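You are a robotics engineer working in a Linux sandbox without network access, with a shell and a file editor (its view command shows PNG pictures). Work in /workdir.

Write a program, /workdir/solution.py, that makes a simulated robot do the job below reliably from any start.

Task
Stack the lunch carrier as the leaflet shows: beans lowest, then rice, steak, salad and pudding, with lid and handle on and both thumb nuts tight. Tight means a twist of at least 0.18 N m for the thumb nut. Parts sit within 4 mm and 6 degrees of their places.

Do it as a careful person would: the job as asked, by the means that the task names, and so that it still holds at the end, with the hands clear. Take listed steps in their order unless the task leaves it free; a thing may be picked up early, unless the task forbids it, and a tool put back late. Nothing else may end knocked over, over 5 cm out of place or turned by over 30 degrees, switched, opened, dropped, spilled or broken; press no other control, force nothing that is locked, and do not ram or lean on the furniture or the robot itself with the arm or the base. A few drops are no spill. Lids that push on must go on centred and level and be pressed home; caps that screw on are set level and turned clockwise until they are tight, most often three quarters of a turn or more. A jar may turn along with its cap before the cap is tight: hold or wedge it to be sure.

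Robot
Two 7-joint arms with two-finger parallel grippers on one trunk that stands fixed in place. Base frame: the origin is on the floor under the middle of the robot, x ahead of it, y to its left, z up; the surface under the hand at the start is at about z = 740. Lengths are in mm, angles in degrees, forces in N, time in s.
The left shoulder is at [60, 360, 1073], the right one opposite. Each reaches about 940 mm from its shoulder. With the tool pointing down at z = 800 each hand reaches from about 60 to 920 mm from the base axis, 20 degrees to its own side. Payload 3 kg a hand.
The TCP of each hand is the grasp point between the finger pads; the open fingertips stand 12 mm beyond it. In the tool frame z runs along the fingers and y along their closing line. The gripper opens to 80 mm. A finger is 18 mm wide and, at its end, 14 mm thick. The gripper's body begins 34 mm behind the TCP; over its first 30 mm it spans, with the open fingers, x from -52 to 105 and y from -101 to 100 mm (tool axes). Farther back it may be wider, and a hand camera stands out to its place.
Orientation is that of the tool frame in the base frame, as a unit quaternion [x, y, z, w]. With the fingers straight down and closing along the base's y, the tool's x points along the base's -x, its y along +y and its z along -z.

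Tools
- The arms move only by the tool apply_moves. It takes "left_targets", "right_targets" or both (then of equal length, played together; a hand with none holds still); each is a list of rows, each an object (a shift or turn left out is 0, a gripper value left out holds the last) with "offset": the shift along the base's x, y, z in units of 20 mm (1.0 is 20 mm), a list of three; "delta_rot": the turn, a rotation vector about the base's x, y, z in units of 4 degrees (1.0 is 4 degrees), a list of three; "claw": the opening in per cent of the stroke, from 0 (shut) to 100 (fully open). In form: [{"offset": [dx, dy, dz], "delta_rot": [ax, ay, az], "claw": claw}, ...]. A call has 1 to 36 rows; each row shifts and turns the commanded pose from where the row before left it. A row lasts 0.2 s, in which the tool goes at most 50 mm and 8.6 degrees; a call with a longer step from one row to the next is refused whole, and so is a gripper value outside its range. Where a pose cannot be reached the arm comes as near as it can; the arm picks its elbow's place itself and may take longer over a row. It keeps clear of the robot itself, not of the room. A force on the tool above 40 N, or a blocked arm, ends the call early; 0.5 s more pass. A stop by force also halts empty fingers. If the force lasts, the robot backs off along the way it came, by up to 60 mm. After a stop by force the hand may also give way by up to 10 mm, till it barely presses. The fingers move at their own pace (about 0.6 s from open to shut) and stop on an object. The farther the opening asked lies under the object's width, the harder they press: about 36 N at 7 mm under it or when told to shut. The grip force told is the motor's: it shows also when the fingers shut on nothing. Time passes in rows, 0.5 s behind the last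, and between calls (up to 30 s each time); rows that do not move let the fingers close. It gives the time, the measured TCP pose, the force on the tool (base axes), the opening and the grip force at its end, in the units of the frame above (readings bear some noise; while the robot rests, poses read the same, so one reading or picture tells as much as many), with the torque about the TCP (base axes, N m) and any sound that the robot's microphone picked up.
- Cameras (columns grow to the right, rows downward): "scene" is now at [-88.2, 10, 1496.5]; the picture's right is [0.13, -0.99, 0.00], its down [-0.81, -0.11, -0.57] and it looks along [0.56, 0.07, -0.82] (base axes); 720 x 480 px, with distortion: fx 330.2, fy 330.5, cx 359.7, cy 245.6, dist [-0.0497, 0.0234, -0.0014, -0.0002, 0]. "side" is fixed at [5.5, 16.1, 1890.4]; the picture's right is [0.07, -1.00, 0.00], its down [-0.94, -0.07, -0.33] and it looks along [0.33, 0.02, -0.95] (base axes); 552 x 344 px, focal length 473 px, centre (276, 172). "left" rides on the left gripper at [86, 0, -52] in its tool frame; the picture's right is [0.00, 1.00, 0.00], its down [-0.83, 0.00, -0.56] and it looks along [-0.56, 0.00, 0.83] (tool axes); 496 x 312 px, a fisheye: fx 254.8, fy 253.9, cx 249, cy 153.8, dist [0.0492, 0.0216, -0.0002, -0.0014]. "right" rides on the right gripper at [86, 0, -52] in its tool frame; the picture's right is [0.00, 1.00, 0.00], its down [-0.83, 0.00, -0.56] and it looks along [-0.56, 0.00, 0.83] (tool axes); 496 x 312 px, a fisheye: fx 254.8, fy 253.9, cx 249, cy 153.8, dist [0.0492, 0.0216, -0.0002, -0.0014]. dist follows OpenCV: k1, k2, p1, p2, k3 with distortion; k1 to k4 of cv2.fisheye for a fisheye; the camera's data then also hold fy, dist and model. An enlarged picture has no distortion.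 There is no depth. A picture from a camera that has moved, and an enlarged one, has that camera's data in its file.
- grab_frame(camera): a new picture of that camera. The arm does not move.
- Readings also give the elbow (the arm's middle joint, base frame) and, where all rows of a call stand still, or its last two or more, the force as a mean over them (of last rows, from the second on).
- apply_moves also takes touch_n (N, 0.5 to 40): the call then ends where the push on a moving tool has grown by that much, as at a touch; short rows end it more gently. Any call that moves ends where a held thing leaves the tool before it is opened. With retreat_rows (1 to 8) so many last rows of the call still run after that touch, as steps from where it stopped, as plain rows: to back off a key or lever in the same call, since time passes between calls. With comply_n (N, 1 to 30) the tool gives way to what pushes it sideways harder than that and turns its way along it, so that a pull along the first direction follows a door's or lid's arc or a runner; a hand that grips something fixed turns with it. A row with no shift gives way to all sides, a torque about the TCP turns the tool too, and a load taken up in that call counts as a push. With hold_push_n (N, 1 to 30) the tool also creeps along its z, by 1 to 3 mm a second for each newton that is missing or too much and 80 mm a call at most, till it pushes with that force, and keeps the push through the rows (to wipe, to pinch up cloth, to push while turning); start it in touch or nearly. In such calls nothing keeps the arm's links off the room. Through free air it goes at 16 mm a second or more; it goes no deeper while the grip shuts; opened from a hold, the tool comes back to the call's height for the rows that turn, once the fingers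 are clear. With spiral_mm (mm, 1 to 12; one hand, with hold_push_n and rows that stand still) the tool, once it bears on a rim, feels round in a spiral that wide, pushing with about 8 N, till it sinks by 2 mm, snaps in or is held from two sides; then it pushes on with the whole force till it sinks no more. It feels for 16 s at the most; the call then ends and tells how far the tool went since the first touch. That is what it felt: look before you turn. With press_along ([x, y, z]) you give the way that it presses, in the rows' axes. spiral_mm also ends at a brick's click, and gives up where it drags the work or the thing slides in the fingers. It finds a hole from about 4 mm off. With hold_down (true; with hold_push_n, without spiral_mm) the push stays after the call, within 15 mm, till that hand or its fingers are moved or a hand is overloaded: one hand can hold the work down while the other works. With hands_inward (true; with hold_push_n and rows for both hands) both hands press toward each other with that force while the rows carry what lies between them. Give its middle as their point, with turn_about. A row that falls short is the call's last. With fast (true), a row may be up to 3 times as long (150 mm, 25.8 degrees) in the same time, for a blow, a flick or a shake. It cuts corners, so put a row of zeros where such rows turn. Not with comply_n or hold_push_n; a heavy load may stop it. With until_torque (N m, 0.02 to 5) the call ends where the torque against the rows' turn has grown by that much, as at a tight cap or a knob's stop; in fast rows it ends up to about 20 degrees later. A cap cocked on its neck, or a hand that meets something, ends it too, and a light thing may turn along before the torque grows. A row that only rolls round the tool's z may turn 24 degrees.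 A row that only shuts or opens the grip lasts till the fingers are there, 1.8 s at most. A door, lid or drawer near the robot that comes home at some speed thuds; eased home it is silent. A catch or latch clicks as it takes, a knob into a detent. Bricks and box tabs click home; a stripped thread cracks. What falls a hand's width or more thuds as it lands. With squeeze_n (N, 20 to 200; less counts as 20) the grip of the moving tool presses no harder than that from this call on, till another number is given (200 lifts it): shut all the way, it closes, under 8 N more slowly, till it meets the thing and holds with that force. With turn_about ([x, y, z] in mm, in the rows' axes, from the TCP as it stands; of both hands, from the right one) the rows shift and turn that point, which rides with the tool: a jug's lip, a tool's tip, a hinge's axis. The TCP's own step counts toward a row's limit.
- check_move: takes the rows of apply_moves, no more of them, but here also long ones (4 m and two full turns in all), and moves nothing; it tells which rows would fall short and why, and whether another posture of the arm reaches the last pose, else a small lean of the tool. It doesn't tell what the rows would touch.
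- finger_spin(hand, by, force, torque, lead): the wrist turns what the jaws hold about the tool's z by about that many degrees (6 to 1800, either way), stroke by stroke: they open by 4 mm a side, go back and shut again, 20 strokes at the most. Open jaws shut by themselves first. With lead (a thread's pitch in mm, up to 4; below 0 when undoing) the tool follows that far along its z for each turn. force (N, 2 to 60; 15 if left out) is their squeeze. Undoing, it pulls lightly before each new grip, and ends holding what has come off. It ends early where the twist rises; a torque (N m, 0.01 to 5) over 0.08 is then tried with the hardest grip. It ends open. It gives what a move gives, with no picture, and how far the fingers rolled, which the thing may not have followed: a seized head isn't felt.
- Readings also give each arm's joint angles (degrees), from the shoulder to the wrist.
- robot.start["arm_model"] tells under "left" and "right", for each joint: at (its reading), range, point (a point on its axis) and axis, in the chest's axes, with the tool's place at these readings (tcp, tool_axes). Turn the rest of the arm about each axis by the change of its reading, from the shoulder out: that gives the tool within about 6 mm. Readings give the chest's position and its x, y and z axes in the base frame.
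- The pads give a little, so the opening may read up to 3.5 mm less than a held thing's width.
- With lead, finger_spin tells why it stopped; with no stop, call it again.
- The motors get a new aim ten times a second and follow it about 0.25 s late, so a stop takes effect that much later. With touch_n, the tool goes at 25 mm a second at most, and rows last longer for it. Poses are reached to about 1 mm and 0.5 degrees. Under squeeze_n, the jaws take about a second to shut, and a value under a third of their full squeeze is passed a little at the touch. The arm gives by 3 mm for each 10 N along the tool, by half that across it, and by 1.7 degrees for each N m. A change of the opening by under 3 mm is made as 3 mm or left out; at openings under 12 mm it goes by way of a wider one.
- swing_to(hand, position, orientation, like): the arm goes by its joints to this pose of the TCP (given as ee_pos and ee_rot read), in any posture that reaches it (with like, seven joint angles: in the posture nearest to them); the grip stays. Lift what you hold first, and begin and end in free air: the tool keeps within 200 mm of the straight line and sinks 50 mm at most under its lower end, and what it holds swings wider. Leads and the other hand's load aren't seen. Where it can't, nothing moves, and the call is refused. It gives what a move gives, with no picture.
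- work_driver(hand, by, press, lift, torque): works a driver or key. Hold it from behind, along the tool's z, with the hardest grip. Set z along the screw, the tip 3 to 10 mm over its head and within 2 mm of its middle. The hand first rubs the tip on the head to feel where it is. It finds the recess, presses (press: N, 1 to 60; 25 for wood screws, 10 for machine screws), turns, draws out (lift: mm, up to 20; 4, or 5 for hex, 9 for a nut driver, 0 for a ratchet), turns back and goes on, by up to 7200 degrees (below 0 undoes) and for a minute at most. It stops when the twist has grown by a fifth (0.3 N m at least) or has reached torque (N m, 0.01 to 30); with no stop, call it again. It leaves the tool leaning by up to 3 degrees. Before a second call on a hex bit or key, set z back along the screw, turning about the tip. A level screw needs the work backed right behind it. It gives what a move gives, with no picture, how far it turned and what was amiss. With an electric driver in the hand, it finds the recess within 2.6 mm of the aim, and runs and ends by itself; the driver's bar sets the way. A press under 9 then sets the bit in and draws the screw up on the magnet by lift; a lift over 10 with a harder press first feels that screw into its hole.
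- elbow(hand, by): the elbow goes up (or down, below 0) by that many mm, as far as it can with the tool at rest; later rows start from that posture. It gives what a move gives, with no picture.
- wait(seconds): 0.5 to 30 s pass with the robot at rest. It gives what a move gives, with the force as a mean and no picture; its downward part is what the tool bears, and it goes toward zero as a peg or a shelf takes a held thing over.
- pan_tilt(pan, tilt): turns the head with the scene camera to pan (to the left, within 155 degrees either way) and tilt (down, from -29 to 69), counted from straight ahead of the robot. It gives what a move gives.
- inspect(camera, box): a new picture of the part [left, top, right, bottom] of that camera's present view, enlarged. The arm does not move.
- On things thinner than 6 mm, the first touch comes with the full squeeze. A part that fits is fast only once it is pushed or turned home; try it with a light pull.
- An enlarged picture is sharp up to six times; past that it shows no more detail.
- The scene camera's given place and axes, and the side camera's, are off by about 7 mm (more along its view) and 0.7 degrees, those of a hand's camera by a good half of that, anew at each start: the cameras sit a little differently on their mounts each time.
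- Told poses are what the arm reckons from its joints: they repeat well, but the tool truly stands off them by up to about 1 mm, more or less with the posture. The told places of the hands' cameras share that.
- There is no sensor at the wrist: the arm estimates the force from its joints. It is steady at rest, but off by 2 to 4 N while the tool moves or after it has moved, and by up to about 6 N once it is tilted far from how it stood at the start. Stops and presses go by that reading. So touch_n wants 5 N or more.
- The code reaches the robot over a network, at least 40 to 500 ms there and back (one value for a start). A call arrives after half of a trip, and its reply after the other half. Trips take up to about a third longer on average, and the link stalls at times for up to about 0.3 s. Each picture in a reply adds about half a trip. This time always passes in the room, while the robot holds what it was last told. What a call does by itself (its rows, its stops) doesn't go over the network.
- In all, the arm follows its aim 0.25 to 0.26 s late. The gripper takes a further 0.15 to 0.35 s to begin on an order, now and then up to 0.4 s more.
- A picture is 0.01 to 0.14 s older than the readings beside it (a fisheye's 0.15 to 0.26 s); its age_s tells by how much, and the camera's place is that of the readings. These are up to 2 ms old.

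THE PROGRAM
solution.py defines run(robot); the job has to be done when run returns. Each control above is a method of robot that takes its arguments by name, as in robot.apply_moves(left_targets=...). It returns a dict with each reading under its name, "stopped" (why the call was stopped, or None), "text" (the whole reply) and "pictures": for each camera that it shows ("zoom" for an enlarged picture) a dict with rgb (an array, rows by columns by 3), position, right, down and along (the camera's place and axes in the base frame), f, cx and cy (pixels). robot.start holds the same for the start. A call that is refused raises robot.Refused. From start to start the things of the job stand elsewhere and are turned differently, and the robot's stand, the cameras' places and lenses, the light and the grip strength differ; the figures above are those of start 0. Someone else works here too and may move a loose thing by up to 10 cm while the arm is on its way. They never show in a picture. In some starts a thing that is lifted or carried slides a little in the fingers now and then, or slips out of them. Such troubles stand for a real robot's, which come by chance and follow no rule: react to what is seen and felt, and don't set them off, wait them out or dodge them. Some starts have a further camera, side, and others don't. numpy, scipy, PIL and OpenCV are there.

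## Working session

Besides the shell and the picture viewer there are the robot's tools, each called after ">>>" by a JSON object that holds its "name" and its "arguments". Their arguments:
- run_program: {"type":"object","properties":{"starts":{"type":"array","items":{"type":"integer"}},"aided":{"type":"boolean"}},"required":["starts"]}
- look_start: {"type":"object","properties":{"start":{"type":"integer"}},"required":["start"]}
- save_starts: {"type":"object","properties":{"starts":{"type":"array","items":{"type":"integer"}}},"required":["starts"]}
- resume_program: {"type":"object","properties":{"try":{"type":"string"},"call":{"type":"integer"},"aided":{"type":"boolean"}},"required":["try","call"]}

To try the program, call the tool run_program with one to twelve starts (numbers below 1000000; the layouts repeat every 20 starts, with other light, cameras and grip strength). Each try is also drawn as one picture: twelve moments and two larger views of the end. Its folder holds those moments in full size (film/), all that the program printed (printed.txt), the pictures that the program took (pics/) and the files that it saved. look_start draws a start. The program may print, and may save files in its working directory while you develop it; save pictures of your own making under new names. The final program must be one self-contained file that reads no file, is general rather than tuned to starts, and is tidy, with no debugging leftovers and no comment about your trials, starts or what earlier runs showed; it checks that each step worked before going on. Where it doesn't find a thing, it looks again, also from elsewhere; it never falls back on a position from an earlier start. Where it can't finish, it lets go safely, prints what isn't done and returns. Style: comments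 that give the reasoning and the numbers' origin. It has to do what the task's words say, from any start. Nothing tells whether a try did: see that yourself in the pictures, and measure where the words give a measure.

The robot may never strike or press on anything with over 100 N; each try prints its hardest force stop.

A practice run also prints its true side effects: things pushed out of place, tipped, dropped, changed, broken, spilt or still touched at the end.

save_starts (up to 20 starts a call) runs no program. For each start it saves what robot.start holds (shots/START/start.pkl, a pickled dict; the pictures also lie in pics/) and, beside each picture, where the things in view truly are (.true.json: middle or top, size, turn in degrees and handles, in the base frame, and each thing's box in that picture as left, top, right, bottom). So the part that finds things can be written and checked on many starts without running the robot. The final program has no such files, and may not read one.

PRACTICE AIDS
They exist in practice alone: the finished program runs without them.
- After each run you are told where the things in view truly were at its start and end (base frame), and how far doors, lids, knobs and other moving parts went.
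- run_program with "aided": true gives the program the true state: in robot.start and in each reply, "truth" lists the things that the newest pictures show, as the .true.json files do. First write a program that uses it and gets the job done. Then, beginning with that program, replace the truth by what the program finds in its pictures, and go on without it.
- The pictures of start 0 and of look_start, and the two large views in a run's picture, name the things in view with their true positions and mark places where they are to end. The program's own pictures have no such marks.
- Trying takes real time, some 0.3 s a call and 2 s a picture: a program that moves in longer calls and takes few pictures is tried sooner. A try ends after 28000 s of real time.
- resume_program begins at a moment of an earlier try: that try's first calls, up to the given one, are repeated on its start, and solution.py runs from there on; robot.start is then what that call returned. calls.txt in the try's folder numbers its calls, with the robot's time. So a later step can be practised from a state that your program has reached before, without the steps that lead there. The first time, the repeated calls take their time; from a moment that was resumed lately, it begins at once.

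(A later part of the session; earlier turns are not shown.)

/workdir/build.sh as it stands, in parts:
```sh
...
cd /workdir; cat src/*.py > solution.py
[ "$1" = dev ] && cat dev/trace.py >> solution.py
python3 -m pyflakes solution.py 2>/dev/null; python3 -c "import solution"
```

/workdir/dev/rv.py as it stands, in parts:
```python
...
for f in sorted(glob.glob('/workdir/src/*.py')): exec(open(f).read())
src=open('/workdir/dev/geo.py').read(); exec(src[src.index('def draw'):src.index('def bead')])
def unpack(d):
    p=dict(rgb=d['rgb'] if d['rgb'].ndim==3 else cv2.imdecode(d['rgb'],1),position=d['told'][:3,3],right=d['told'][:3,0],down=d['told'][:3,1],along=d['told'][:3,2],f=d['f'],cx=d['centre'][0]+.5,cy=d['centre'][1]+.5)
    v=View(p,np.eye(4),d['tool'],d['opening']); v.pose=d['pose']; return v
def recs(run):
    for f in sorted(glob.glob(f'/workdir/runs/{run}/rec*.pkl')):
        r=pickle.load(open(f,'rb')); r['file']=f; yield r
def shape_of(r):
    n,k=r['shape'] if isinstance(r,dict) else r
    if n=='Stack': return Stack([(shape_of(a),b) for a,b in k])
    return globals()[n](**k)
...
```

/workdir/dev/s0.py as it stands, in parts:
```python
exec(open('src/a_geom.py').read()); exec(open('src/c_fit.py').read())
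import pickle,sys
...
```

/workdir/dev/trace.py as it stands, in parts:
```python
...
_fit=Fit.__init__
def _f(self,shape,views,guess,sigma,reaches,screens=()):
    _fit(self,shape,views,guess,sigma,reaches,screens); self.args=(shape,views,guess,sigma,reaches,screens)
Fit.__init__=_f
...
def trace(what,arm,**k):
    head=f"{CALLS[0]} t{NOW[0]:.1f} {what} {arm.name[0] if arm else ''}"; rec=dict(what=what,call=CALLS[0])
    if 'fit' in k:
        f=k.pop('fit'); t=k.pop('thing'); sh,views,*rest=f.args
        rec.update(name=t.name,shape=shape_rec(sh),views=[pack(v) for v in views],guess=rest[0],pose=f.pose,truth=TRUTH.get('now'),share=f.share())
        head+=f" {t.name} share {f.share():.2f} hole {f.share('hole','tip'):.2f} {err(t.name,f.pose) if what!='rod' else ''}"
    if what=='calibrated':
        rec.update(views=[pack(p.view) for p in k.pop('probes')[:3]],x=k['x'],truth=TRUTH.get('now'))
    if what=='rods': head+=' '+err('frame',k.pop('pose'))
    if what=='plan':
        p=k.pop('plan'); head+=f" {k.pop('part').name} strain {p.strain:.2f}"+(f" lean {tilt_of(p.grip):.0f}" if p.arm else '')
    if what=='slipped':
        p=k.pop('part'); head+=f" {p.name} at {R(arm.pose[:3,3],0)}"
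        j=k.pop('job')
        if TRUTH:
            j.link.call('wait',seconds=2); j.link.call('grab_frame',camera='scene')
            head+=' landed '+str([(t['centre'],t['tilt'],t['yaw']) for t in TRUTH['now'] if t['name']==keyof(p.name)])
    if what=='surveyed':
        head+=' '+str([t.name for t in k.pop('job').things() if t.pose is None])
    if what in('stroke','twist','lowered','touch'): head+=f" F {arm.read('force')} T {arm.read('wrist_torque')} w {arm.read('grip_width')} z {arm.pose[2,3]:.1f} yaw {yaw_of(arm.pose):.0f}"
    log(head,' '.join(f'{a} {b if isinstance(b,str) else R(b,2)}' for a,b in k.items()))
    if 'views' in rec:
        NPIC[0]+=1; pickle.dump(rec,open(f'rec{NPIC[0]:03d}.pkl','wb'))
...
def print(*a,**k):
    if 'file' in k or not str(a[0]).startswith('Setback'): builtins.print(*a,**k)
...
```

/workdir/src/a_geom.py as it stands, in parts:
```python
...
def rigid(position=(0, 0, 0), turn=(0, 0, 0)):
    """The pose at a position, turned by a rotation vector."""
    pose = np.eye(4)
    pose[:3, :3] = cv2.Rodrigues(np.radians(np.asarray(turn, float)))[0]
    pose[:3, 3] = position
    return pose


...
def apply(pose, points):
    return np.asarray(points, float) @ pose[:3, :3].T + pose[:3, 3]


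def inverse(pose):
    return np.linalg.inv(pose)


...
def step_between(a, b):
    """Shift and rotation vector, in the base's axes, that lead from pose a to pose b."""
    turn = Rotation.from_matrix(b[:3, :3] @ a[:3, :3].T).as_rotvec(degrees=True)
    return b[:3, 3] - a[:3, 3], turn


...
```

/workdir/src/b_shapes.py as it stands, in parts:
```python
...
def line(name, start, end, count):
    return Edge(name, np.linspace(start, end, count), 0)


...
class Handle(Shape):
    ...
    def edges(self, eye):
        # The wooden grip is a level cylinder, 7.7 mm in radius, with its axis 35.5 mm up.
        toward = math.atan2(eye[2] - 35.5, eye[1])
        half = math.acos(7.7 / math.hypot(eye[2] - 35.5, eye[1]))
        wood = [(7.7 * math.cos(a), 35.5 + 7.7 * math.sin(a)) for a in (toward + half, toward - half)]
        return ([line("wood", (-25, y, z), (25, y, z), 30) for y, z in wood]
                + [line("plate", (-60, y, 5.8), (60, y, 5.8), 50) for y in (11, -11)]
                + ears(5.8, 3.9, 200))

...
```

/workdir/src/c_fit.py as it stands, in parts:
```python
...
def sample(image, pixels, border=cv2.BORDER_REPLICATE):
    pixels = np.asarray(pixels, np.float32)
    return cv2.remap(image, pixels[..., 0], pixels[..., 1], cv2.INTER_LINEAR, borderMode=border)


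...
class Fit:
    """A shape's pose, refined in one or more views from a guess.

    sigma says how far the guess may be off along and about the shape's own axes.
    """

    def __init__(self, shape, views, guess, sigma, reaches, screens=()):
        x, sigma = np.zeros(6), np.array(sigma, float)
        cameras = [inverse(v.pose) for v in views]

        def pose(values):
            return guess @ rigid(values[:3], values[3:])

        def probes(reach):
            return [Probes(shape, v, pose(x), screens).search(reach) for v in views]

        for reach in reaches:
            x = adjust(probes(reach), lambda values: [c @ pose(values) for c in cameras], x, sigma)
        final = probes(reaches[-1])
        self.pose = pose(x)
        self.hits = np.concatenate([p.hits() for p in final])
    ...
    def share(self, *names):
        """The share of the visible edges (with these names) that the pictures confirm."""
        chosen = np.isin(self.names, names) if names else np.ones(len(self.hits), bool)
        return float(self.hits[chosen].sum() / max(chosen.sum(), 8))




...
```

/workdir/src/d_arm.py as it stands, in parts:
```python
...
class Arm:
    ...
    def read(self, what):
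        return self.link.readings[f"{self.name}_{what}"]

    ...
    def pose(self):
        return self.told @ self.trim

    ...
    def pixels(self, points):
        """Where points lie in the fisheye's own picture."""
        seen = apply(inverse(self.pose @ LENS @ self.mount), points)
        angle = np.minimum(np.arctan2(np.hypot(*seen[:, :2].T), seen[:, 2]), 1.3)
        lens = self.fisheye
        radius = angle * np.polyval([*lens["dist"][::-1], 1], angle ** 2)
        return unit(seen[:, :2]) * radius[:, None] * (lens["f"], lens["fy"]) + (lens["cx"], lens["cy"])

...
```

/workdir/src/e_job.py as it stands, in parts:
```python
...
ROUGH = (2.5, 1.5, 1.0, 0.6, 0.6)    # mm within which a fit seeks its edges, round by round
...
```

View /workdir/pics/m.png

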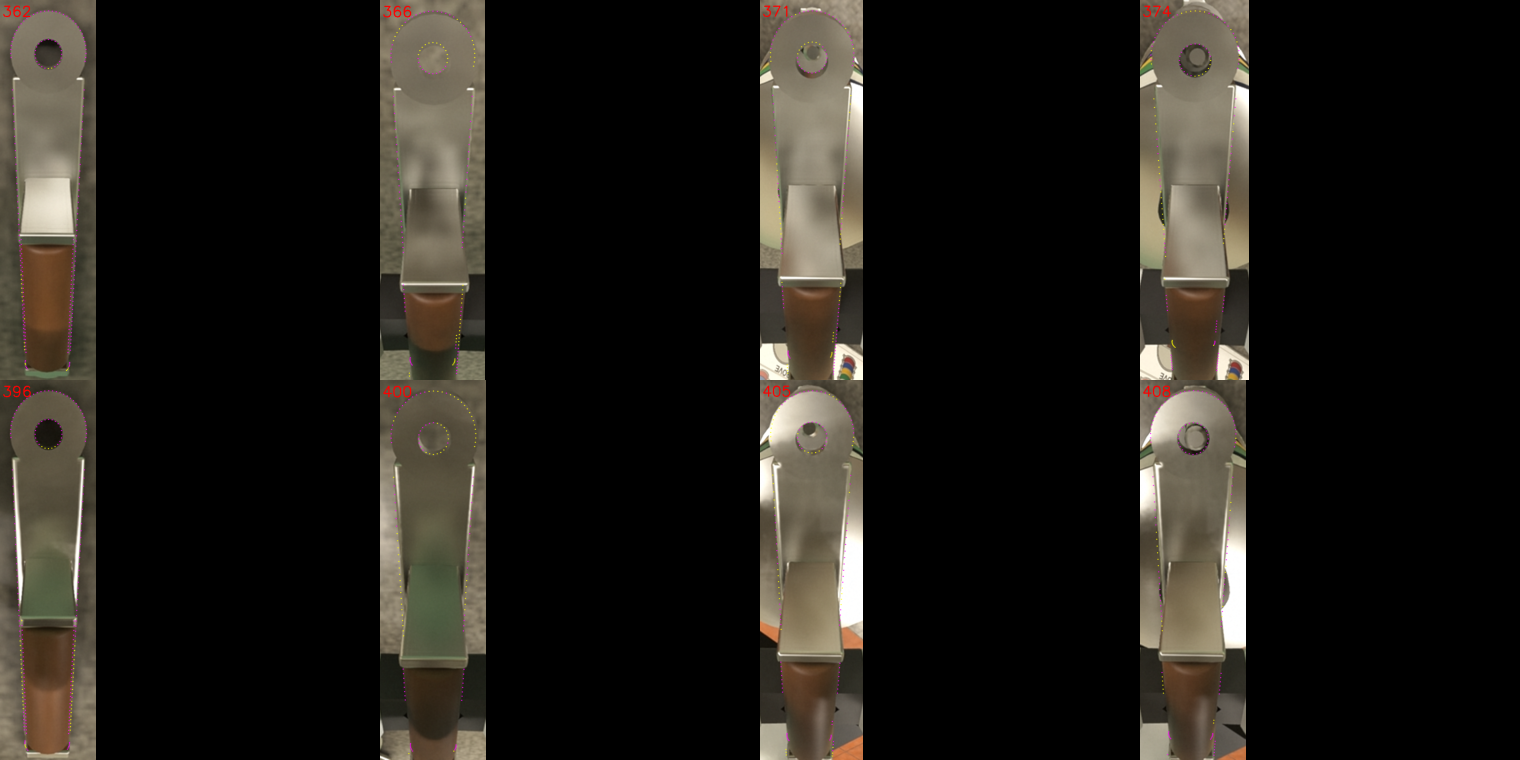

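```bash
cd /workdir && cat > dev/h1.py <<'EOF'
import sys; sys.path.insert(0,'/workdir/dev')
from rv import *
class H2(Shape):
    solids=[]
    def __init__(s,E): s.E=E
    def edges(s,eye): return s.E
rs=[r for run in('015_start18','015_start4','012_start8') for r in recs(run) if r.get('name')=='handle' and r['what']=='located' and r['share']>.85]
ims=[]
for r in rs:
    v=unpack(r['views'][0]); eye=apply(inverse(r['pose']),v.pose[:3,3]); s=np.sign(eye[0])
    # profile along the post's centre line: tone against z on the plane x=31, and against x on z=44
    out=[]
    for name,pts,par in (('z@x31',lambda t:np.stack([s*31+0*t,0*t,t],1),np.arange(0,56,.1)),):
        prof=np.mean([sample(v.tone,v.pixels(apply(r['pose'],pts(par)+(0,y,0)))[None])[0] for y in(-4,-2,0,2,4)],0)
        g=np.linalg.norm(np.gradient(prof,axis=0),axis=1); sg=np.sign(np.gradient(prof.mean(1)))
        pk=[i for i in range(1,len(g)-1) if g[i]>g[i-1] and g[i]>=g[i+1] and g[i]>.004]
        out.append([(round(par[i],1),int(sg[i]*g[i]*1000)) for i in pk])
    par=np.arange(-13,13,.05)
    prof=np.mean([sample(v.tone,v.pixels(apply(r['pose'],np.stack([s*31+0*par,par,z+0*par],1)))[None])[0] for z in(36,38,40)],0)
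    g=np.linalg.norm(np.gradient(prof,axis=0),axis=1)
    print(r['call'],eye.round(),[(float(a),b) for a,b in out[0]],[float(round(par[i],1)) for i in range(1,len(g)-1) if g[i]>g[i-1] and g[i]>=g[i+1] and g[i]>.004])
EOF
python3 dev/h1.py
```

```text
360 [-93.  -2. 215.] [(40.1, -15), (41.0, -25), (41.3, -25), (41.8, 16), (42.1, 16), (42.7, 31), (43.0, 31), (43.6, -18), (43.9, -18), (44.5, -42), (44.8, -41), (45.5, -19), (49.5, -24), (50.4, -59), (50.9, -63), (51.4, -60), (52.4, -13), (53.0, 23), (53.6, 29), (54.0, 30), (54.3, 31), (55.6, 28)] [-10.4, -9.4, -9.1, -8.2, -8.0, -7.8, -7.2, -6.6, 7.0, 7.3, 8.0, 8.9, 9.2, 9.9, 10.1, 10.3, 10.6, 10.8, 12.7, 12.9]
362 [-90.   1. 131.] [(5.0, -5), (6.4, 11), (7.2, 23), (7.9, 15), (41.4, -81), (42.5, 75), (43.4, -173), (47.2, -101), (47.6, -51), (48.6, 59), (50.4, -5), (51.2, -27), (51.9, -15)] [-10.9, -10.5, -8.2, -8.0, -7.2, 7.4, 7.9, 8.4, 10.4, 12.5, 12.8]
394 [ 88.  -1. 216.] [(6.3, 5), (6.6, 5), (6.9, 5), (7.2, 5), (7.7, 4), (8.1, 4), (8.4, 4), (39.8, -5), (40.0, -5), (40.3, -5), (40.7, -10), (41.0, -10), (41.4, -10), (41.7, 8), (41.9, 8), (42.2, 8), (42.8, 25), (43.0, 25), (43.6, 30), (44.1, 30), (44.7, 41), (44.9, 41), (45.1, 41), (46.0, 24), (46.6, -4), (47.3, -12), (47.5, -12), (47.9, -12), (48.2, -7), (48.5, -7), (48.7, -7), (50.8, -33), (51.2, -33), (51.6, -91), (51.9, -94), (52.7, -101), (53.1, -101), (53.6, -34), (53.9, -34), (54.3, 15), (55.1, 30), (55.4, 29)] [-12.5, -12.1, -11.7, -11.4, -11.2, -11.1, -11.0, -10.6, -10.2, -9.3, -9.2, -8.3, -7.9, -7.8, -7.7, -7.0, 7.0, 7.8, 8.9, 9.8]
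442 [-88.  -1. 215.] [(39.8, -9), (40.2, -9), (40.7, -15), (41.1, -15), (41.4, -15), (41.7, 18), (42.6, 30), (43.1, 31), (43.8, -22), (44.5, -50), (44.9, -50), (45.6, -23), (46.0, -22), (49.8, -16), (50.0, -16), (50.2, -16), (50.7, -45), (50.9, -44), (51.1, -45), (51.5, -56), (51.9, -56), (52.8, -22), (53.3, 20), (53.6, 20), (54.0, 29), (54.2, 29), (54.7, 30), (55.1, 29), (55.5, 28)] [-12.2, -11.1, -11.0, -10.7, -10.4, -9.5, -8.6, -8.3, -8.0, -7.2, 6.7, 7.0, 7.3, 8.0, 9.3, 10.6, 10.7, 10.9]
444 [-91.   0. 131.] [(5.4, -4), (5.7, -4), (6.7, 13), (7.4, 22), (7.7, 23), (8.3, 11), (41.4, -62), (42.6, 74), (42.9, -59), (43.3, -176), (43.8, -131), (44.6, 7), (44.9, 6), (45.6, -6), (46.0, -5), (46.7, -57), (47.2, -94), (48.4, 52), (51.1, -30), (51.4, -26)] [-12.0, -11.8, -11.7, -11.5, -11.1, -10.9, -8.3, -7.3, 7.4, 8.3, 11.6, 11.8, 11.9, 12.1, 12.8]
342 [-79.   1. 217.] [(1.6, 4), (1.9, 4), (2.2, 4), (2.4, 4), (2.8, 5), (3.3, 5), (5.9, -8), (6.6, -10), (6.8, -11), (7.2, -11), (7.5, -11), (8.8, -4), (40.1, 33), (40.9, 45), (41.4, 50), (41.9, 44), (42.2, 41), (45.2, -43), (46.3, -26), (53.3, -41), (54.1, -49)] [-11.1, -10.3, -10.2, -10.1, -9.1, -8.9, -8.0, -7.9, -7.7, -7.4, -6.8, -6.6, -6.5, -5.8, -5.6, -5.5, -2.8, -2.6, -2.5, -2.4, -2.1, -2.0, -1.2, -1.0, -0.6, 0.2, 1.1, 7.3, 7.8, 8.0, 8.4, 8.6, 9.6, 11.3, 11.4, 12.5, 12.7]
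344 [-80.   1. 133.] [(0.6, 7), (0.8, 7), (1.5, 5), (4.3, 9), (4.6, 9), (5.2, 10), (5.8, 7), (7.3, -8), (7.5, -8), (9.4, 4), (9.7, 4), (40.3, 4), (41.2, -9), (42.2, 63), (43.4, -131), (43.9, -124), (44.3, -79), (47.5, -21), (47.9, -70), (48.4, -80), (49.5, 44), (50.7, 24), (52.5, -15), (52.9, -15), (53.3, -13), (53.7, -9)] [-12.7, -12.5, -12.3, -11.6, -11.4, -10.3, -10.1, -10.0, -8.5, -8.0, -7.3, -7.2, -5.6, -4.5, -4.2, -4.0, -3.7, -3.4, -2.8, -2.5, -2.2, -1.9, -0.8, -0.6, 5.7, 7.2, 7.7, 8.4, 9.3, 9.5, 10.1, 10.4, 10.6, 11.3, 11.5]
283 [-84.  -0. 214.] [(7.2, -32), (7.5, -32), (7.7, -32), (8.0, -31), (8.2, -29), (8.5, -26), (9.0, -19), (41.4, 56), (41.7, 58), (42.1, 53), (44.9, -10), (52.7, -59), (52.9, -60), (53.2, -60)] [-12.9, -12.7, -12.5, -12.4, -12.3, -12.1, -11.7, -11.6, -11.4, -11.1, -10.7, -10.6, -10.5, -9.6, -9.3, -8.7, -8.4, -8.1, -7.7, -7.5, -7.3, -7.2, -6.9, -6.6, 1.5, 7.3, 7.6, 7.8, 8.0, 9.1]
285 [-84.  -1. 129.] [(6.5, -10), (7.2, -26), (7.5, -28), (7.9, -27), (8.7, -10), (42.1, 90), (43.4, -61), (45.7, 4), (46.1, 6), (47.6, -98), (49.0, 47), (49.4, 46), (51.2, -5), (51.9, -12)] [-12.8, -12.6, -12.4, -12.1, -11.9, -11.8, -11.3, -11.2, -11.0, -10.8, -10.6, -10.0, -9.7, -9.4, -9.1, -9.0, -8.3, -7.6, -7.0, -2.8, 2.2, 2.3, 2.6, 3.2, 3.4, 4.5, 4.7, 7.7, 8.2, 8.3, 8.5, 11.1, 11.2, 11.7, 11.9, 12.1, 12.3]
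```

```bash
cd /workdir && cat > dev/h2.py <<'EOF'
import sys; sys.path.insert(0,'/workdir/dev')
from rv import *
for run in sys.argv[1:]:
  prev=None
  for r in recs(run):
    if r['what']=='located': prev=None
    if r['what']!='held': continue
    h=inverse(r['views'][0]['tool'])@r['pose']
    if prev is not None:
        s,t=step_between(np.eye(4),h@inverse(prev))
        if np.abs(s).max()>1.2 or np.abs(t).max()>1.5: print(run,r['call'],r['name'],s.round(1),t.round(1),round(r.get('share',0),2))
    prev=h
EOF
python3 dev/h2.py 015_start4 015_start18 012_start0 012_start1 012_start8 012_start3; grep -B12 "pudding pan caught" runs/015_start18/trace.txt | cut -c1-150;  grep -B6 -A8 "231 t333.7 setback" runs/015_start18/trace.txt | cut -c1-150; grep "lowered\|touch" runs/015_start*/trace.txt | grep -v "off -\?0\." | cut -c1-170
```

```text
015_start4 135 steak pan [-2.8  0.7  4. ] [-0.8 -0.1 -2.8] 0.73
015_start4 318 lid [-0.3  0.   5.1] [ 0.2 -0.6  2.4] 0.92
015_start18 271 pudding pan [1.7 0.  4.3] [ 0.3 -2.5  1.5] 0.74
015_start18 301 pudding pan [2.1 0.3 4.1] [0.2 0.6 2.4] 0.73
015_start18 374 handle [-1.8  0.1  0.9] [ 0.4  4.3 -0. ] 0.66
015_start18 458 handle [ 0.7  0.1 -1.7] [-1.9 -1.7 -0.8] 0.76
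012_start0 137 steak pan [ 0.3 -0.4 -0.3] [-0.1  8.3  0.2] 0.67
012_start0 172 steak pan [ 2.7 -0.   2.3] [ 0.  -0.5  2.7] 0.7
012_start0 177 steak pan [0.  0.2 1.5] [-0.6  8.7  0.3] 0.64
012_start1 132 rice pan [1.5 0.3 1.2] [-0.2 -0.5 -1.6] 0.75
012_start1 169 rice pan [3.2 0.  4. ] [-0.5 -0.3 -3.4] 0.73
012_start8 293 handle [-0.9  0.1  2.5] [0.8 2.1 0.1] 0.64
231 t333.7 setback it slipped out of the fingers  
242 t342.4 plan l pudding pan strain 0.07 lean 0 
248 t355.6 stack l frame share 0.85 hole 0.91 err [0.7, -0.1, -0.1] -0.3 tilt 0.2/0 
252 t358.0 rod l frame share 0.73 hole 0.67  off [-1.99, 0.33, -0.52]
253 t358.0 rod l frame share 0.96 hole 1.00  off [-1.42, -0.63, 0.09]
253 t358.0 rods l err [-0.5, -0.0, -1.3] 0.1 tilt 0.0/0 
258 t364.7 located l pudding pan share 0.96 hole 1.00 err [-0.1, -1.0, -0.6] -0.2 tilt 0.1/0 
260 t366.4 located l pudding pan share 1.00 hole 1.00 err [0.1, -1.0, -0.5] -0.2 tilt 0.2/0 
264 t372.2 held l pudding pan share 0.76 hole 1.00 err [-0.6, -0.5, -0.5] -0.4 tilt 0.6/0 moved 2.35
268 t377.1 held l pudding pan share 0.74 hole 1.00 err [-0.2, -0.1, -0.0] 0.5 tilt 0.1/0 moved 0.52
268 t377.1 aligned l miss [0.71, 0.43, 4.26]
271 t380.3 held l pudding pan share 0.74 hole 0.79 err [-0.8, -0.9, 0.1] -0.4 tilt 2.6/2 moved 7.62
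271 t380.3 setback the pudding pan caught on a rod's tip  
220 t319.7 rod l frame share 0.90 hole 0.96  off [-1.53, -0.09, 0.57]
221 t319.7 rod l frame share 0.98 hole 1.00  off [-1.42, -0.52, 0.24]
221 t319.7 rods l err [-0.6, -0.2, -0.6] -0.2 tilt 0.0/0 
226 t326.4 located l pudding pan share 0.96 hole 1.00 err [-0.4, 0.1, -1.1] 0.3 tilt 0.1/0 
228 t328.1 located l pudding pan share 0.99 hole 1.00 err [-0.4, -0.0, -0.4] 0.2 tilt 0.1/0 
   ! 231 t333.7 apply_moves stopped in row 4 (left hand): the held thing left the tool; the comman []
231 t333.7 setback it slipped out of the fingers  
242 t342.4 plan l pudding pan strain 0.07 lean 0 
248 t355.6 stack l frame share 0.85 hole 0.91 err [0.7, -0.1, -0.1] -0.3 tilt 0.2/0 
252 t358.0 rod l frame share 0.73 hole 0.67  off [-1.99, 0.33, -0.52]
253 t358.0 rod l frame share 0.96 hole 1.00  off [-1.42, -0.63, 0.09]
253 t358.0 rods l err [-0.5, -0.0, -1.3] 0.1 tilt 0.0/0 
258 t364.7 located l pudding pan share 0.96 hole 1.00 err [-0.1, -1.0, -0.6] -0.2 tilt 0.1/0 
260 t366.4 located l pudding pan share 1.00 hole 1.00 err [0.1, -1.0, -0.5] -0.2 tilt 0.2/0 
264 t372.2 held l pudding pan share 0.76 hole 1.00 err [-0.6, -0.5, -0.5] -0.4 tilt 0.6/0 moved 2.35
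runs/015_start18/trace.txt:409 t559.6 touch r F [-0.3, -0.3, 0.6] T [-0.03, -0.12, -0.14] w 15.0 z 992.6 yaw 46 left 5.18
runs/015_start18/trace.txt:410 t561.1 touch r F [0.1, -0.1, 0.4] T [0.02, -0.04, -0.22] w 15.0 z 992.6 yaw 46 left 5.18
runs/015_start18/trace.txt:410 t561.1 lowered r F [0.1, -0.1, 0.4] T [0.02, -0.04, -0.22] w 15.0 z 992.6 yaw 46 off 5.18
runs/015_start18/trace.txt:412 t563.8 lowered r F [-2.2, -1.6, 1.9] T [0.03, -0.08, -0.19] w 15.0 z 992.6 yaw 46 off 5.18
runs/015_start18/trace.txt:414 t566.5 lowered r F [2.0, 3.5, 0.2] T [-0.23, -0.02, -0.19] w 15.0 z 992.5 yaw 46 off 5.08
runs/015_start18/trace.txt:416 t569.1 lowered r F [-0.5, 5.0, 4.8] T [-0.18, 0.21, -0.25] w 15.0 z 992.3 yaw 46 off 4.88
runs/015_start18/trace.txt:418 t571.6 lowered r F [0.8, 1.3, 0.9] T [-0.25, 0.06, -0.19] w 15.0 z 992.4 yaw 46 off 4.98
runs/015_start18/trace.txt:420 t574.4 lowered r F [0.8, 0.4, 7.6] T [-0.09, 0.29, -0.2] w 15.0 z 992.5 yaw 46 off 5.08
runs/015_start4/trace.txt:71 t124.3 lowered l F [0.2, -0.7, -4.1] T [0.14, 0.27, 0.13] w 4.5 z 787.2 yaw 84 off 1.88
```

```bash
cd /workdir && python3 - <<'EOF'
p='src/b_shapes.py'; s=open(p).read()
s=s.replace('''        return ([line("wood", (-25, y, z), (25, y, z), 30) for y, z in wood]
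''','''        # Of each post: its sides, and the top's edges toward the eye (rounded) and away from it.
        posts = [line("post", (x + side * dx, y0, z0), (x + side * dx, y1, z1), 16)
                 for x in (29.5, -29.5) for side in [math.copysign(1, eye[0] - x)]
                 for dx, y0, z0, y1, z1 in ((1.6, -7, 42.4, 7, 42.4), (-1.6, -7, 43.4, 7, 43.4),
                                            (1.6, 8.1, 12, 8.1, 41), (1.6, -8.1, 12, -8.1, 41))]
        return (posts + [line("wood", (-25, y, z), (25, y, z), 30) for y, z in wood]
''')
open(p,'w').write(s)
p='src/c_fit.py'; s=open(p).read()
s=s.replace('''    sigma says how far the guess may be off along and about the shape's own axes.
    """

    def __init__(self, shape, views, guess, sigma, reaches, screens=()):
        x, sigma = np.zeros(6), np.array(sigma, float)
        cameras = [inverse(v.pose) for v in views]

        def pose(values):
            return guess @ rigid(values[:3], values[3:])
''','''    sigma says how far the guess may be off along and about the axes of the pivot, a pose
    that is the shape's own unless given.
    """

    def __init__(self, shape, views, guess, sigma, reaches, screens=(), pivot=None):
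        x, sigma = np.zeros(6), np.array(sigma, float)
        cameras = [inverse(v.pose) for v in views]
        pivot = guess if pivot is None else pivot
        offset = inverse(pivot) @ guess

        def pose(values):
            return pivot @ rigid(values[:3], values[3:]) @ offset
''')
open(p,'w').write(s)
p='dev/trace.py'; s=open(p).read()
s=s.replace('''def _f(self,shape,views,guess,sigma,reaches,screens=()):
    _fit(self,shape,views,guess,sigma,reaches,screens);''','''def _f(self,shape,views,guess,sigma,reaches,screens=(),pivot=None):
    _fit(self,shape,views,guess,sigma,reaches,screens,pivot);''')
s=s.replace("    if what=='rods':","    if what=='held': rec['before']=k.pop('before')\n    if what=='rods':")
open(p,'w').write(s)
EOF
cat > dev/h3.py <<'EOF'
import sys; sys.path.insert(0,'/workdir/dev')
from rv import *
# how well does the in-hand fit come back from a wrong guess?
rng=np.random.default_rng(0)
for run in sys.argv[2:]:
  for r in recs(run):
    if r['what']!='held' or sys.argv[1] not in r['name']: continue
    v=unpack(r['views'][0]); sh=shape_of(r); g=inverse(sh.grips[0]); h=inverse(v.tool)@r['pose']
    g=min((inverse(q) for q in sh.grips),key=lambda q:np.abs(q-h)[:3,:3].sum())
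    out=[]
    for dx,dz in((0,0),(2,4),(-2,4),(0,-3)):
        f=Fit(sh,[v],v.tool@rigid((dx,0,dz))@g,(3,.7,3,1.2,1.5,3),ROUGH,pivot=v.tool)
        s,t=step_between(np.eye(4),inverse(v.tool)@f.pose@inverse(g)); out.append(f"{s.round(1)}{t.round(1)} {f.share():.2f}")
    print(r['call'],*out)
EOF
python3 dev/h3.py handle 015_start18 015_start4 012_start8 | sed 's/  */ /g'
```

```text
366 [ 0. -0. -1.3][ 0.7 -0.1 0.1] 0.59 [ 0.4 -0.5 1.3][-0.2 -0.7 -0.3] 0.50 [-0.2 -0.2 1.9][ 1.1 -0.4 0.3] 0.54 [ 0.2 -0. -1.7][ 0.6 -0.6 0. ] 0.56
371 [ 0.6 -0. -1.6][ 0.4 -0.2 0.2] 0.53 [-0.5 -0.4 3.5][0.4 1.7 0.4] 0.51 [-0.1 -0.4 2.7][0.3 0.8 0.3] 0.55 [ 0.6 -0.1 -1.7][ 0.4 -0.2 0.1] 0.53
374 [ 0.3 -0.2 -1.4][-0. -0. -0.1] 0.59 [ 2.9 -0.4 -0.2][-0.7 -0.5 -0.4] 0.59 [ 0.3 -0.2 1.9][ 1.2 -0. 0.5] 0.57 [ 0.4 -0.2 -1.5][ 0.1 -0.2 -0.1] 0.58
400 [-3.2 0.2 0.2][0.2 0.3 0.1] 0.52 [ 4. -0.2 1.2][-0.4 -0.3 -0.1] 0.44 [-3.4 0.1 1.2][0.1 0.1 0.1] 0.52 [-3.2 0.3 -1.8][0. 1.2 0.2] 0.61
405 [ 0.3 -0.1 -0.1][-0.3 0.7 0.1] 0.65 [0.7 0.1 2. ][-0.1 -0.7 0.2] 0.57 [ 0.3 -0.1 2.8][0.3 0.1 0.4] 0.51 [ 1. 0. -2.7][-0.9 -0.5 -0.3] 0.64
408 [ 0.4 -0.2 -0.2][-0.8 0.6 -0. ] 0.69 [ 0.3 -0.4 2.8][-0.1 0.1 0.4] 0.49 [ 0.3 -0.3 2.8][-0.1 0.1 0.2] 0.47 [ 1. 0. -2.7][-0.8 -0.5 -0.2] 0.63
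448 [-0.2 0. -1.4][ 0.1 -0.6 0.1] 0.60 [ 0. -0.1 1.9][ 0.6 -0.3 0.3] 0.47 [-0.5 -0.2 1.9][ 0.6 -0.8 0.4] 0.49 [-0.2 0. -1.5][ 0.1 -0.6 0.2] 0.61
453 [ 0.2 -0.1 -1.3][-0.5 -0.2 -0. ] 0.50 [-0.1 0. 2.7][-0.1 0.6 -0.4] 0.50 [-0. -0.2 1.9][ 0.1 -0.4 0.3] 0.53 [ 0.5 -0.1 -1.8][-0.5 -0.7 -0. ] 0.51
455 [ 0.2 -0. -1.3][-0.3 -0.1 0.1] 0.58 [-0.5 -0.1 2.9][0.2 0.7 0.3] 0.53 [-0.1 -0. 2.1][ 0.3 -0.2 0.3] 0.54 [ 0.4 -0. -1.6][-0.5 -0.4 -0. ] 0.58
458 [ 1.9 -0.2 -3.9][-0.2 1.7 0.1] 0.49 [ 3. -0.2 -4. ][-0.3 2.9 -0. ] 0.56 [ 0.9 -0.3 -3.1][-0.3 1.9 0. ] 0.50 [ 2. 0.3 -4.2][0.7 1.3 0.3] 0.51
348 [-0.4 -0.1 -1.8][-1. -1.8 -0.2] 0.64 [ 0.2 0. -0.1][ 0.6 -2.2 0.7] 0.50 [ 0.3 -0.1 -0.7][-1. -3.1 -0.1] 0.58 [-0.7 -0.1 -2.3][-0.9 -1.3 -0.2] 0.62
289 [-0.6 -0.7 1.7][-1.2 1.6 0.4] 0.57 [-0.3 -0.6 4.4][-0.4 0.9 0.5] 0.53 [-1. -0.8 3.7][-1.1 2.6 0.6] 0.56 [ 0.4 -0.1 -2.3][-1.1 -0.3 -0.1] 0.64
293 [ 0.1 -0.1 0.2][-0.6 0.1 0. ] 0.57 [0.1 0.2 3.8][-1. 0.1 -0.6] 0.48 [-0. -0. 1.5][-0.3 0.4 0.1] 0.64 [-0. 0. -1.5][-0.8 0.7 -0. ] 0.59
296 [ 0.3 -0.1 1.3][-0.1 0.4 0.3] 0.68 [ 2.4 -0.3 1.3][-1. -1. -0.4] 0.43 [-0.1 -0.2 2.2][-0.2 1.3 0.3] 0.70 [ 0. -0.1 -1.4][-0.8 0.7 -0.2] 0.63
```

```bash
cd /workdir && python3 dev/h3.py lid 015_start18 015_start4 012_start8 | sed 's/  */ /g'; python3 dev/h3.py pudd 015_start18 | sed 's/  */ /g'; FULL=1 python3 dev/rv.py 015_start4 $(grep "held r lid" runs/015_start4/trace.txt | cut -d' ' -f1)
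```

```text
332 [ 0.4 -0. -1.4][-0.2 0. 0.1] 0.87 [1.9 0. 3.8][ 0.1 -0.6 0.2] 0.38 [ 0.5 0.2 -0.1][ 0.4 1.2 -0. ] 0.49 [ 0.4 -0. -1.5][-0.2 0. 0.1] 0.86
337 [ 0.4 0. -1.3][ 0. -0.1 0.1] 0.78 [2.4 0.1 1.6][0.2 1. 0.2] 0.37 [ 0.8 -0. 0.5][-0.2 2. 0.1] 0.56 [ 0.4 0. -1.3][ 0. -0.1 0.1] 0.78
339 [ 0.4 0. -1.3][ 0.1 -0. 0.1] 0.79 [ 2.5 -0.2 1.5][-0.2 1.1 -0.2] 0.38 [ 1. -0. 0.3][-0.4 2. 0.1] 0.49 [ 0.4 0. -1.4][ 0.1 -0. 0.1] 0.81
341 [ 0.4 0. -1.4][ 0.2 -0. 0.1] 0.82 [ 3.4 -0.2 2.1][-0.3 0.3 -0.2] 0.41 [ 1. -0. 0.4][-0.4 2.2 0.1] 0.57 [ 0.4 0. -1.4][0.2 0. 0.2] 0.81
274 [-0.6 0.1 -0.2][-0.1 0.1 -0.1] 0.83 [2.3 0.2 4.2][ 0.1 -0. -0.1] 0.34 [-0.8 0.1 1. ][ 0.3 1.2 -0.1] 0.50 [-0.6 0.1 -0.2][-0.1 0.2 -0.1] 0.83
313 [-0.3 0. -0.3][-0.3 -0.3 0.2] 0.85 [2.4 0.2 4.2][ 1. -0.5 0.2] 0.33 [-0.5 0. 0.8][-0.1 0.8 0.2] 0.49 [-0.3 0. -0.3][-0.3 -0.3 0.2] 0.85
318 [0. 0.2 1.1][-0.1 -0.3 1.5] 0.37 [ 0. -0.3 4.5][-0.7 -1.1 0.3] 0.53 [-0.6 0. 4.8][-0.2 -0.9 2.6] 0.92 [ 0.1 0.1 -3.9][-0. -1.1 1.2] 0.33
320 [-0.1 0.3 2.1][-0.7 -1.1 1.9] 0.40 [-0.5 0. 4.7][-0.1 -0.9 2.6] 0.89 [-0.5 0. 4.7][-0.1 -0.9 2.6] 0.90 [ 0.9 0.6 -4.8][-0.3 0.3 0.2] 0.39
322 [-0.4 0.1 3. ][ 0.2 -2. 2.5] 0.53 [-0.6 0. 4.7][-0.1 -0.9 2.6] 0.89 [-0.6 0. 4.7][-0.1 -0.9 2.6] 0.91 [ 0.9 0.4 -4.3][-0.1 1. 0.3] 0.41
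256 [ 0.2 -0.1 0.5][-0.1 -0.1 0.3] 0.89 [ 0.2 -0.1 0.5][-0.1 -0.1 0.3] 0.90 [ 0.2 -0.1 0.5][-0.1 -0.1 0.3] 0.89 [ 0.2 -0.1 0.4][-0. -0.1 0.2] 0.89
261 [ 0.2 -0.2 0.4][-0.2 0.1 0.3] 0.76 [ 0.2 -0.2 0.4][-0.2 0. 0.3] 0.76 [ 0.1 -0.2 0.4][-0.2 0. 0.3] 0.76 [ 0.8 -0.2 -2. ][ 0.9 -1. 0.5] 0.43
264 [ 0.2 -0.1 0.4][-0.2 0. 0.3] 0.76 [ 0.5 -0.1 4.7][ 0.3 -0.3 0. ] 0.31 [ 0.2 -0.1 0.4][-0.2 0. 0.3] 0.75 [ 0.8 -0.4 -1.6][-1.7 -0.9 0.2] 0.46
264 [ 0.8 -0.6 -0.7][0.3 0.3 1. ] 0.76 [ 1.9 -0.5 3.2][-0.7 -1.9 -0.3] 0.17 [-4.8 -0.3 -0.2][ 0.7 0.9 -4.8] 0.44 [ 0.6 -0.1 -1.4][-1.3 -1.6 0.5] 0.52
268 [ 0.8 -0.5 -0.8][0.2 0.1 0.9] 0.74 [ 1.6 -0.3 2.5][-0.8 -2.8 -0.3] 0.33 [-4.7 -0.4 -0.4][ 0.7 0.6 -4.7] 0.55 [ 0.9 -0.5 -1.4][-0.3 -1. 1. ] 0.55
271 [ 1. -0.2 0.2][ 0.5 1.2 -0.2] 0.30 [ 2.2 -0.5 4.1][ 0.5 -1.8 2.2] 0.73 [ 2.2 -0.5 4.1][ 0.4 -1.8 2.2] 0.72 [ 1.7 -0.2 -1.2][-1.2 0.3 0.4] 0.23
297 [ 0.2 -0.6 -0.5][0.3 0.4 0.3] 0.76 [ 3.1 -0.5 3.3][-0.6 -3.2 0.6] 0.26 [ 0.2 -0.6 -0.5][0.5 0.5 0.4] 0.73 [ 0.2 -0.3 -1.1][-0.6 -0.9 0.2] 0.59
301 [ 2.4 -0.2 2.2][-1. -1.4 2.5] 0.47 [ 0. -0.6 3. ][ 0.7 0.9 -0.2] 0.54 [-0.3 -0.5 2.8][ 0.5 0.2 -0.1] 0.56 [-0.1 -0.3 -2.9][-0.9 -0.9 -1. ] 0.31
303 [ 2.6 -0.2 1.9][-1. -1.6 2.6] 0.49 [ 0.1 -0.5 2.8][0.6 0.2 0.2] 0.55 [-0. -0.5 2.8][0.5 0.2 0.1] 0.54 [ 0.5 0. -2. ][-0.5 -1.5 -0.1] 0.24
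306 [ 2.7 -0.3 2.2][-0.4 -1. 2.8] 0.53 [ 0.1 -0.6 2.6][0.7 0.2 0.1] 0.59 [-0.2 -0.5 2.8][ 0.6 0.2 -0.1] 0.60 [-0.4 -0. -2. ][-0.9 -0.3 -1.3] 0.34
```

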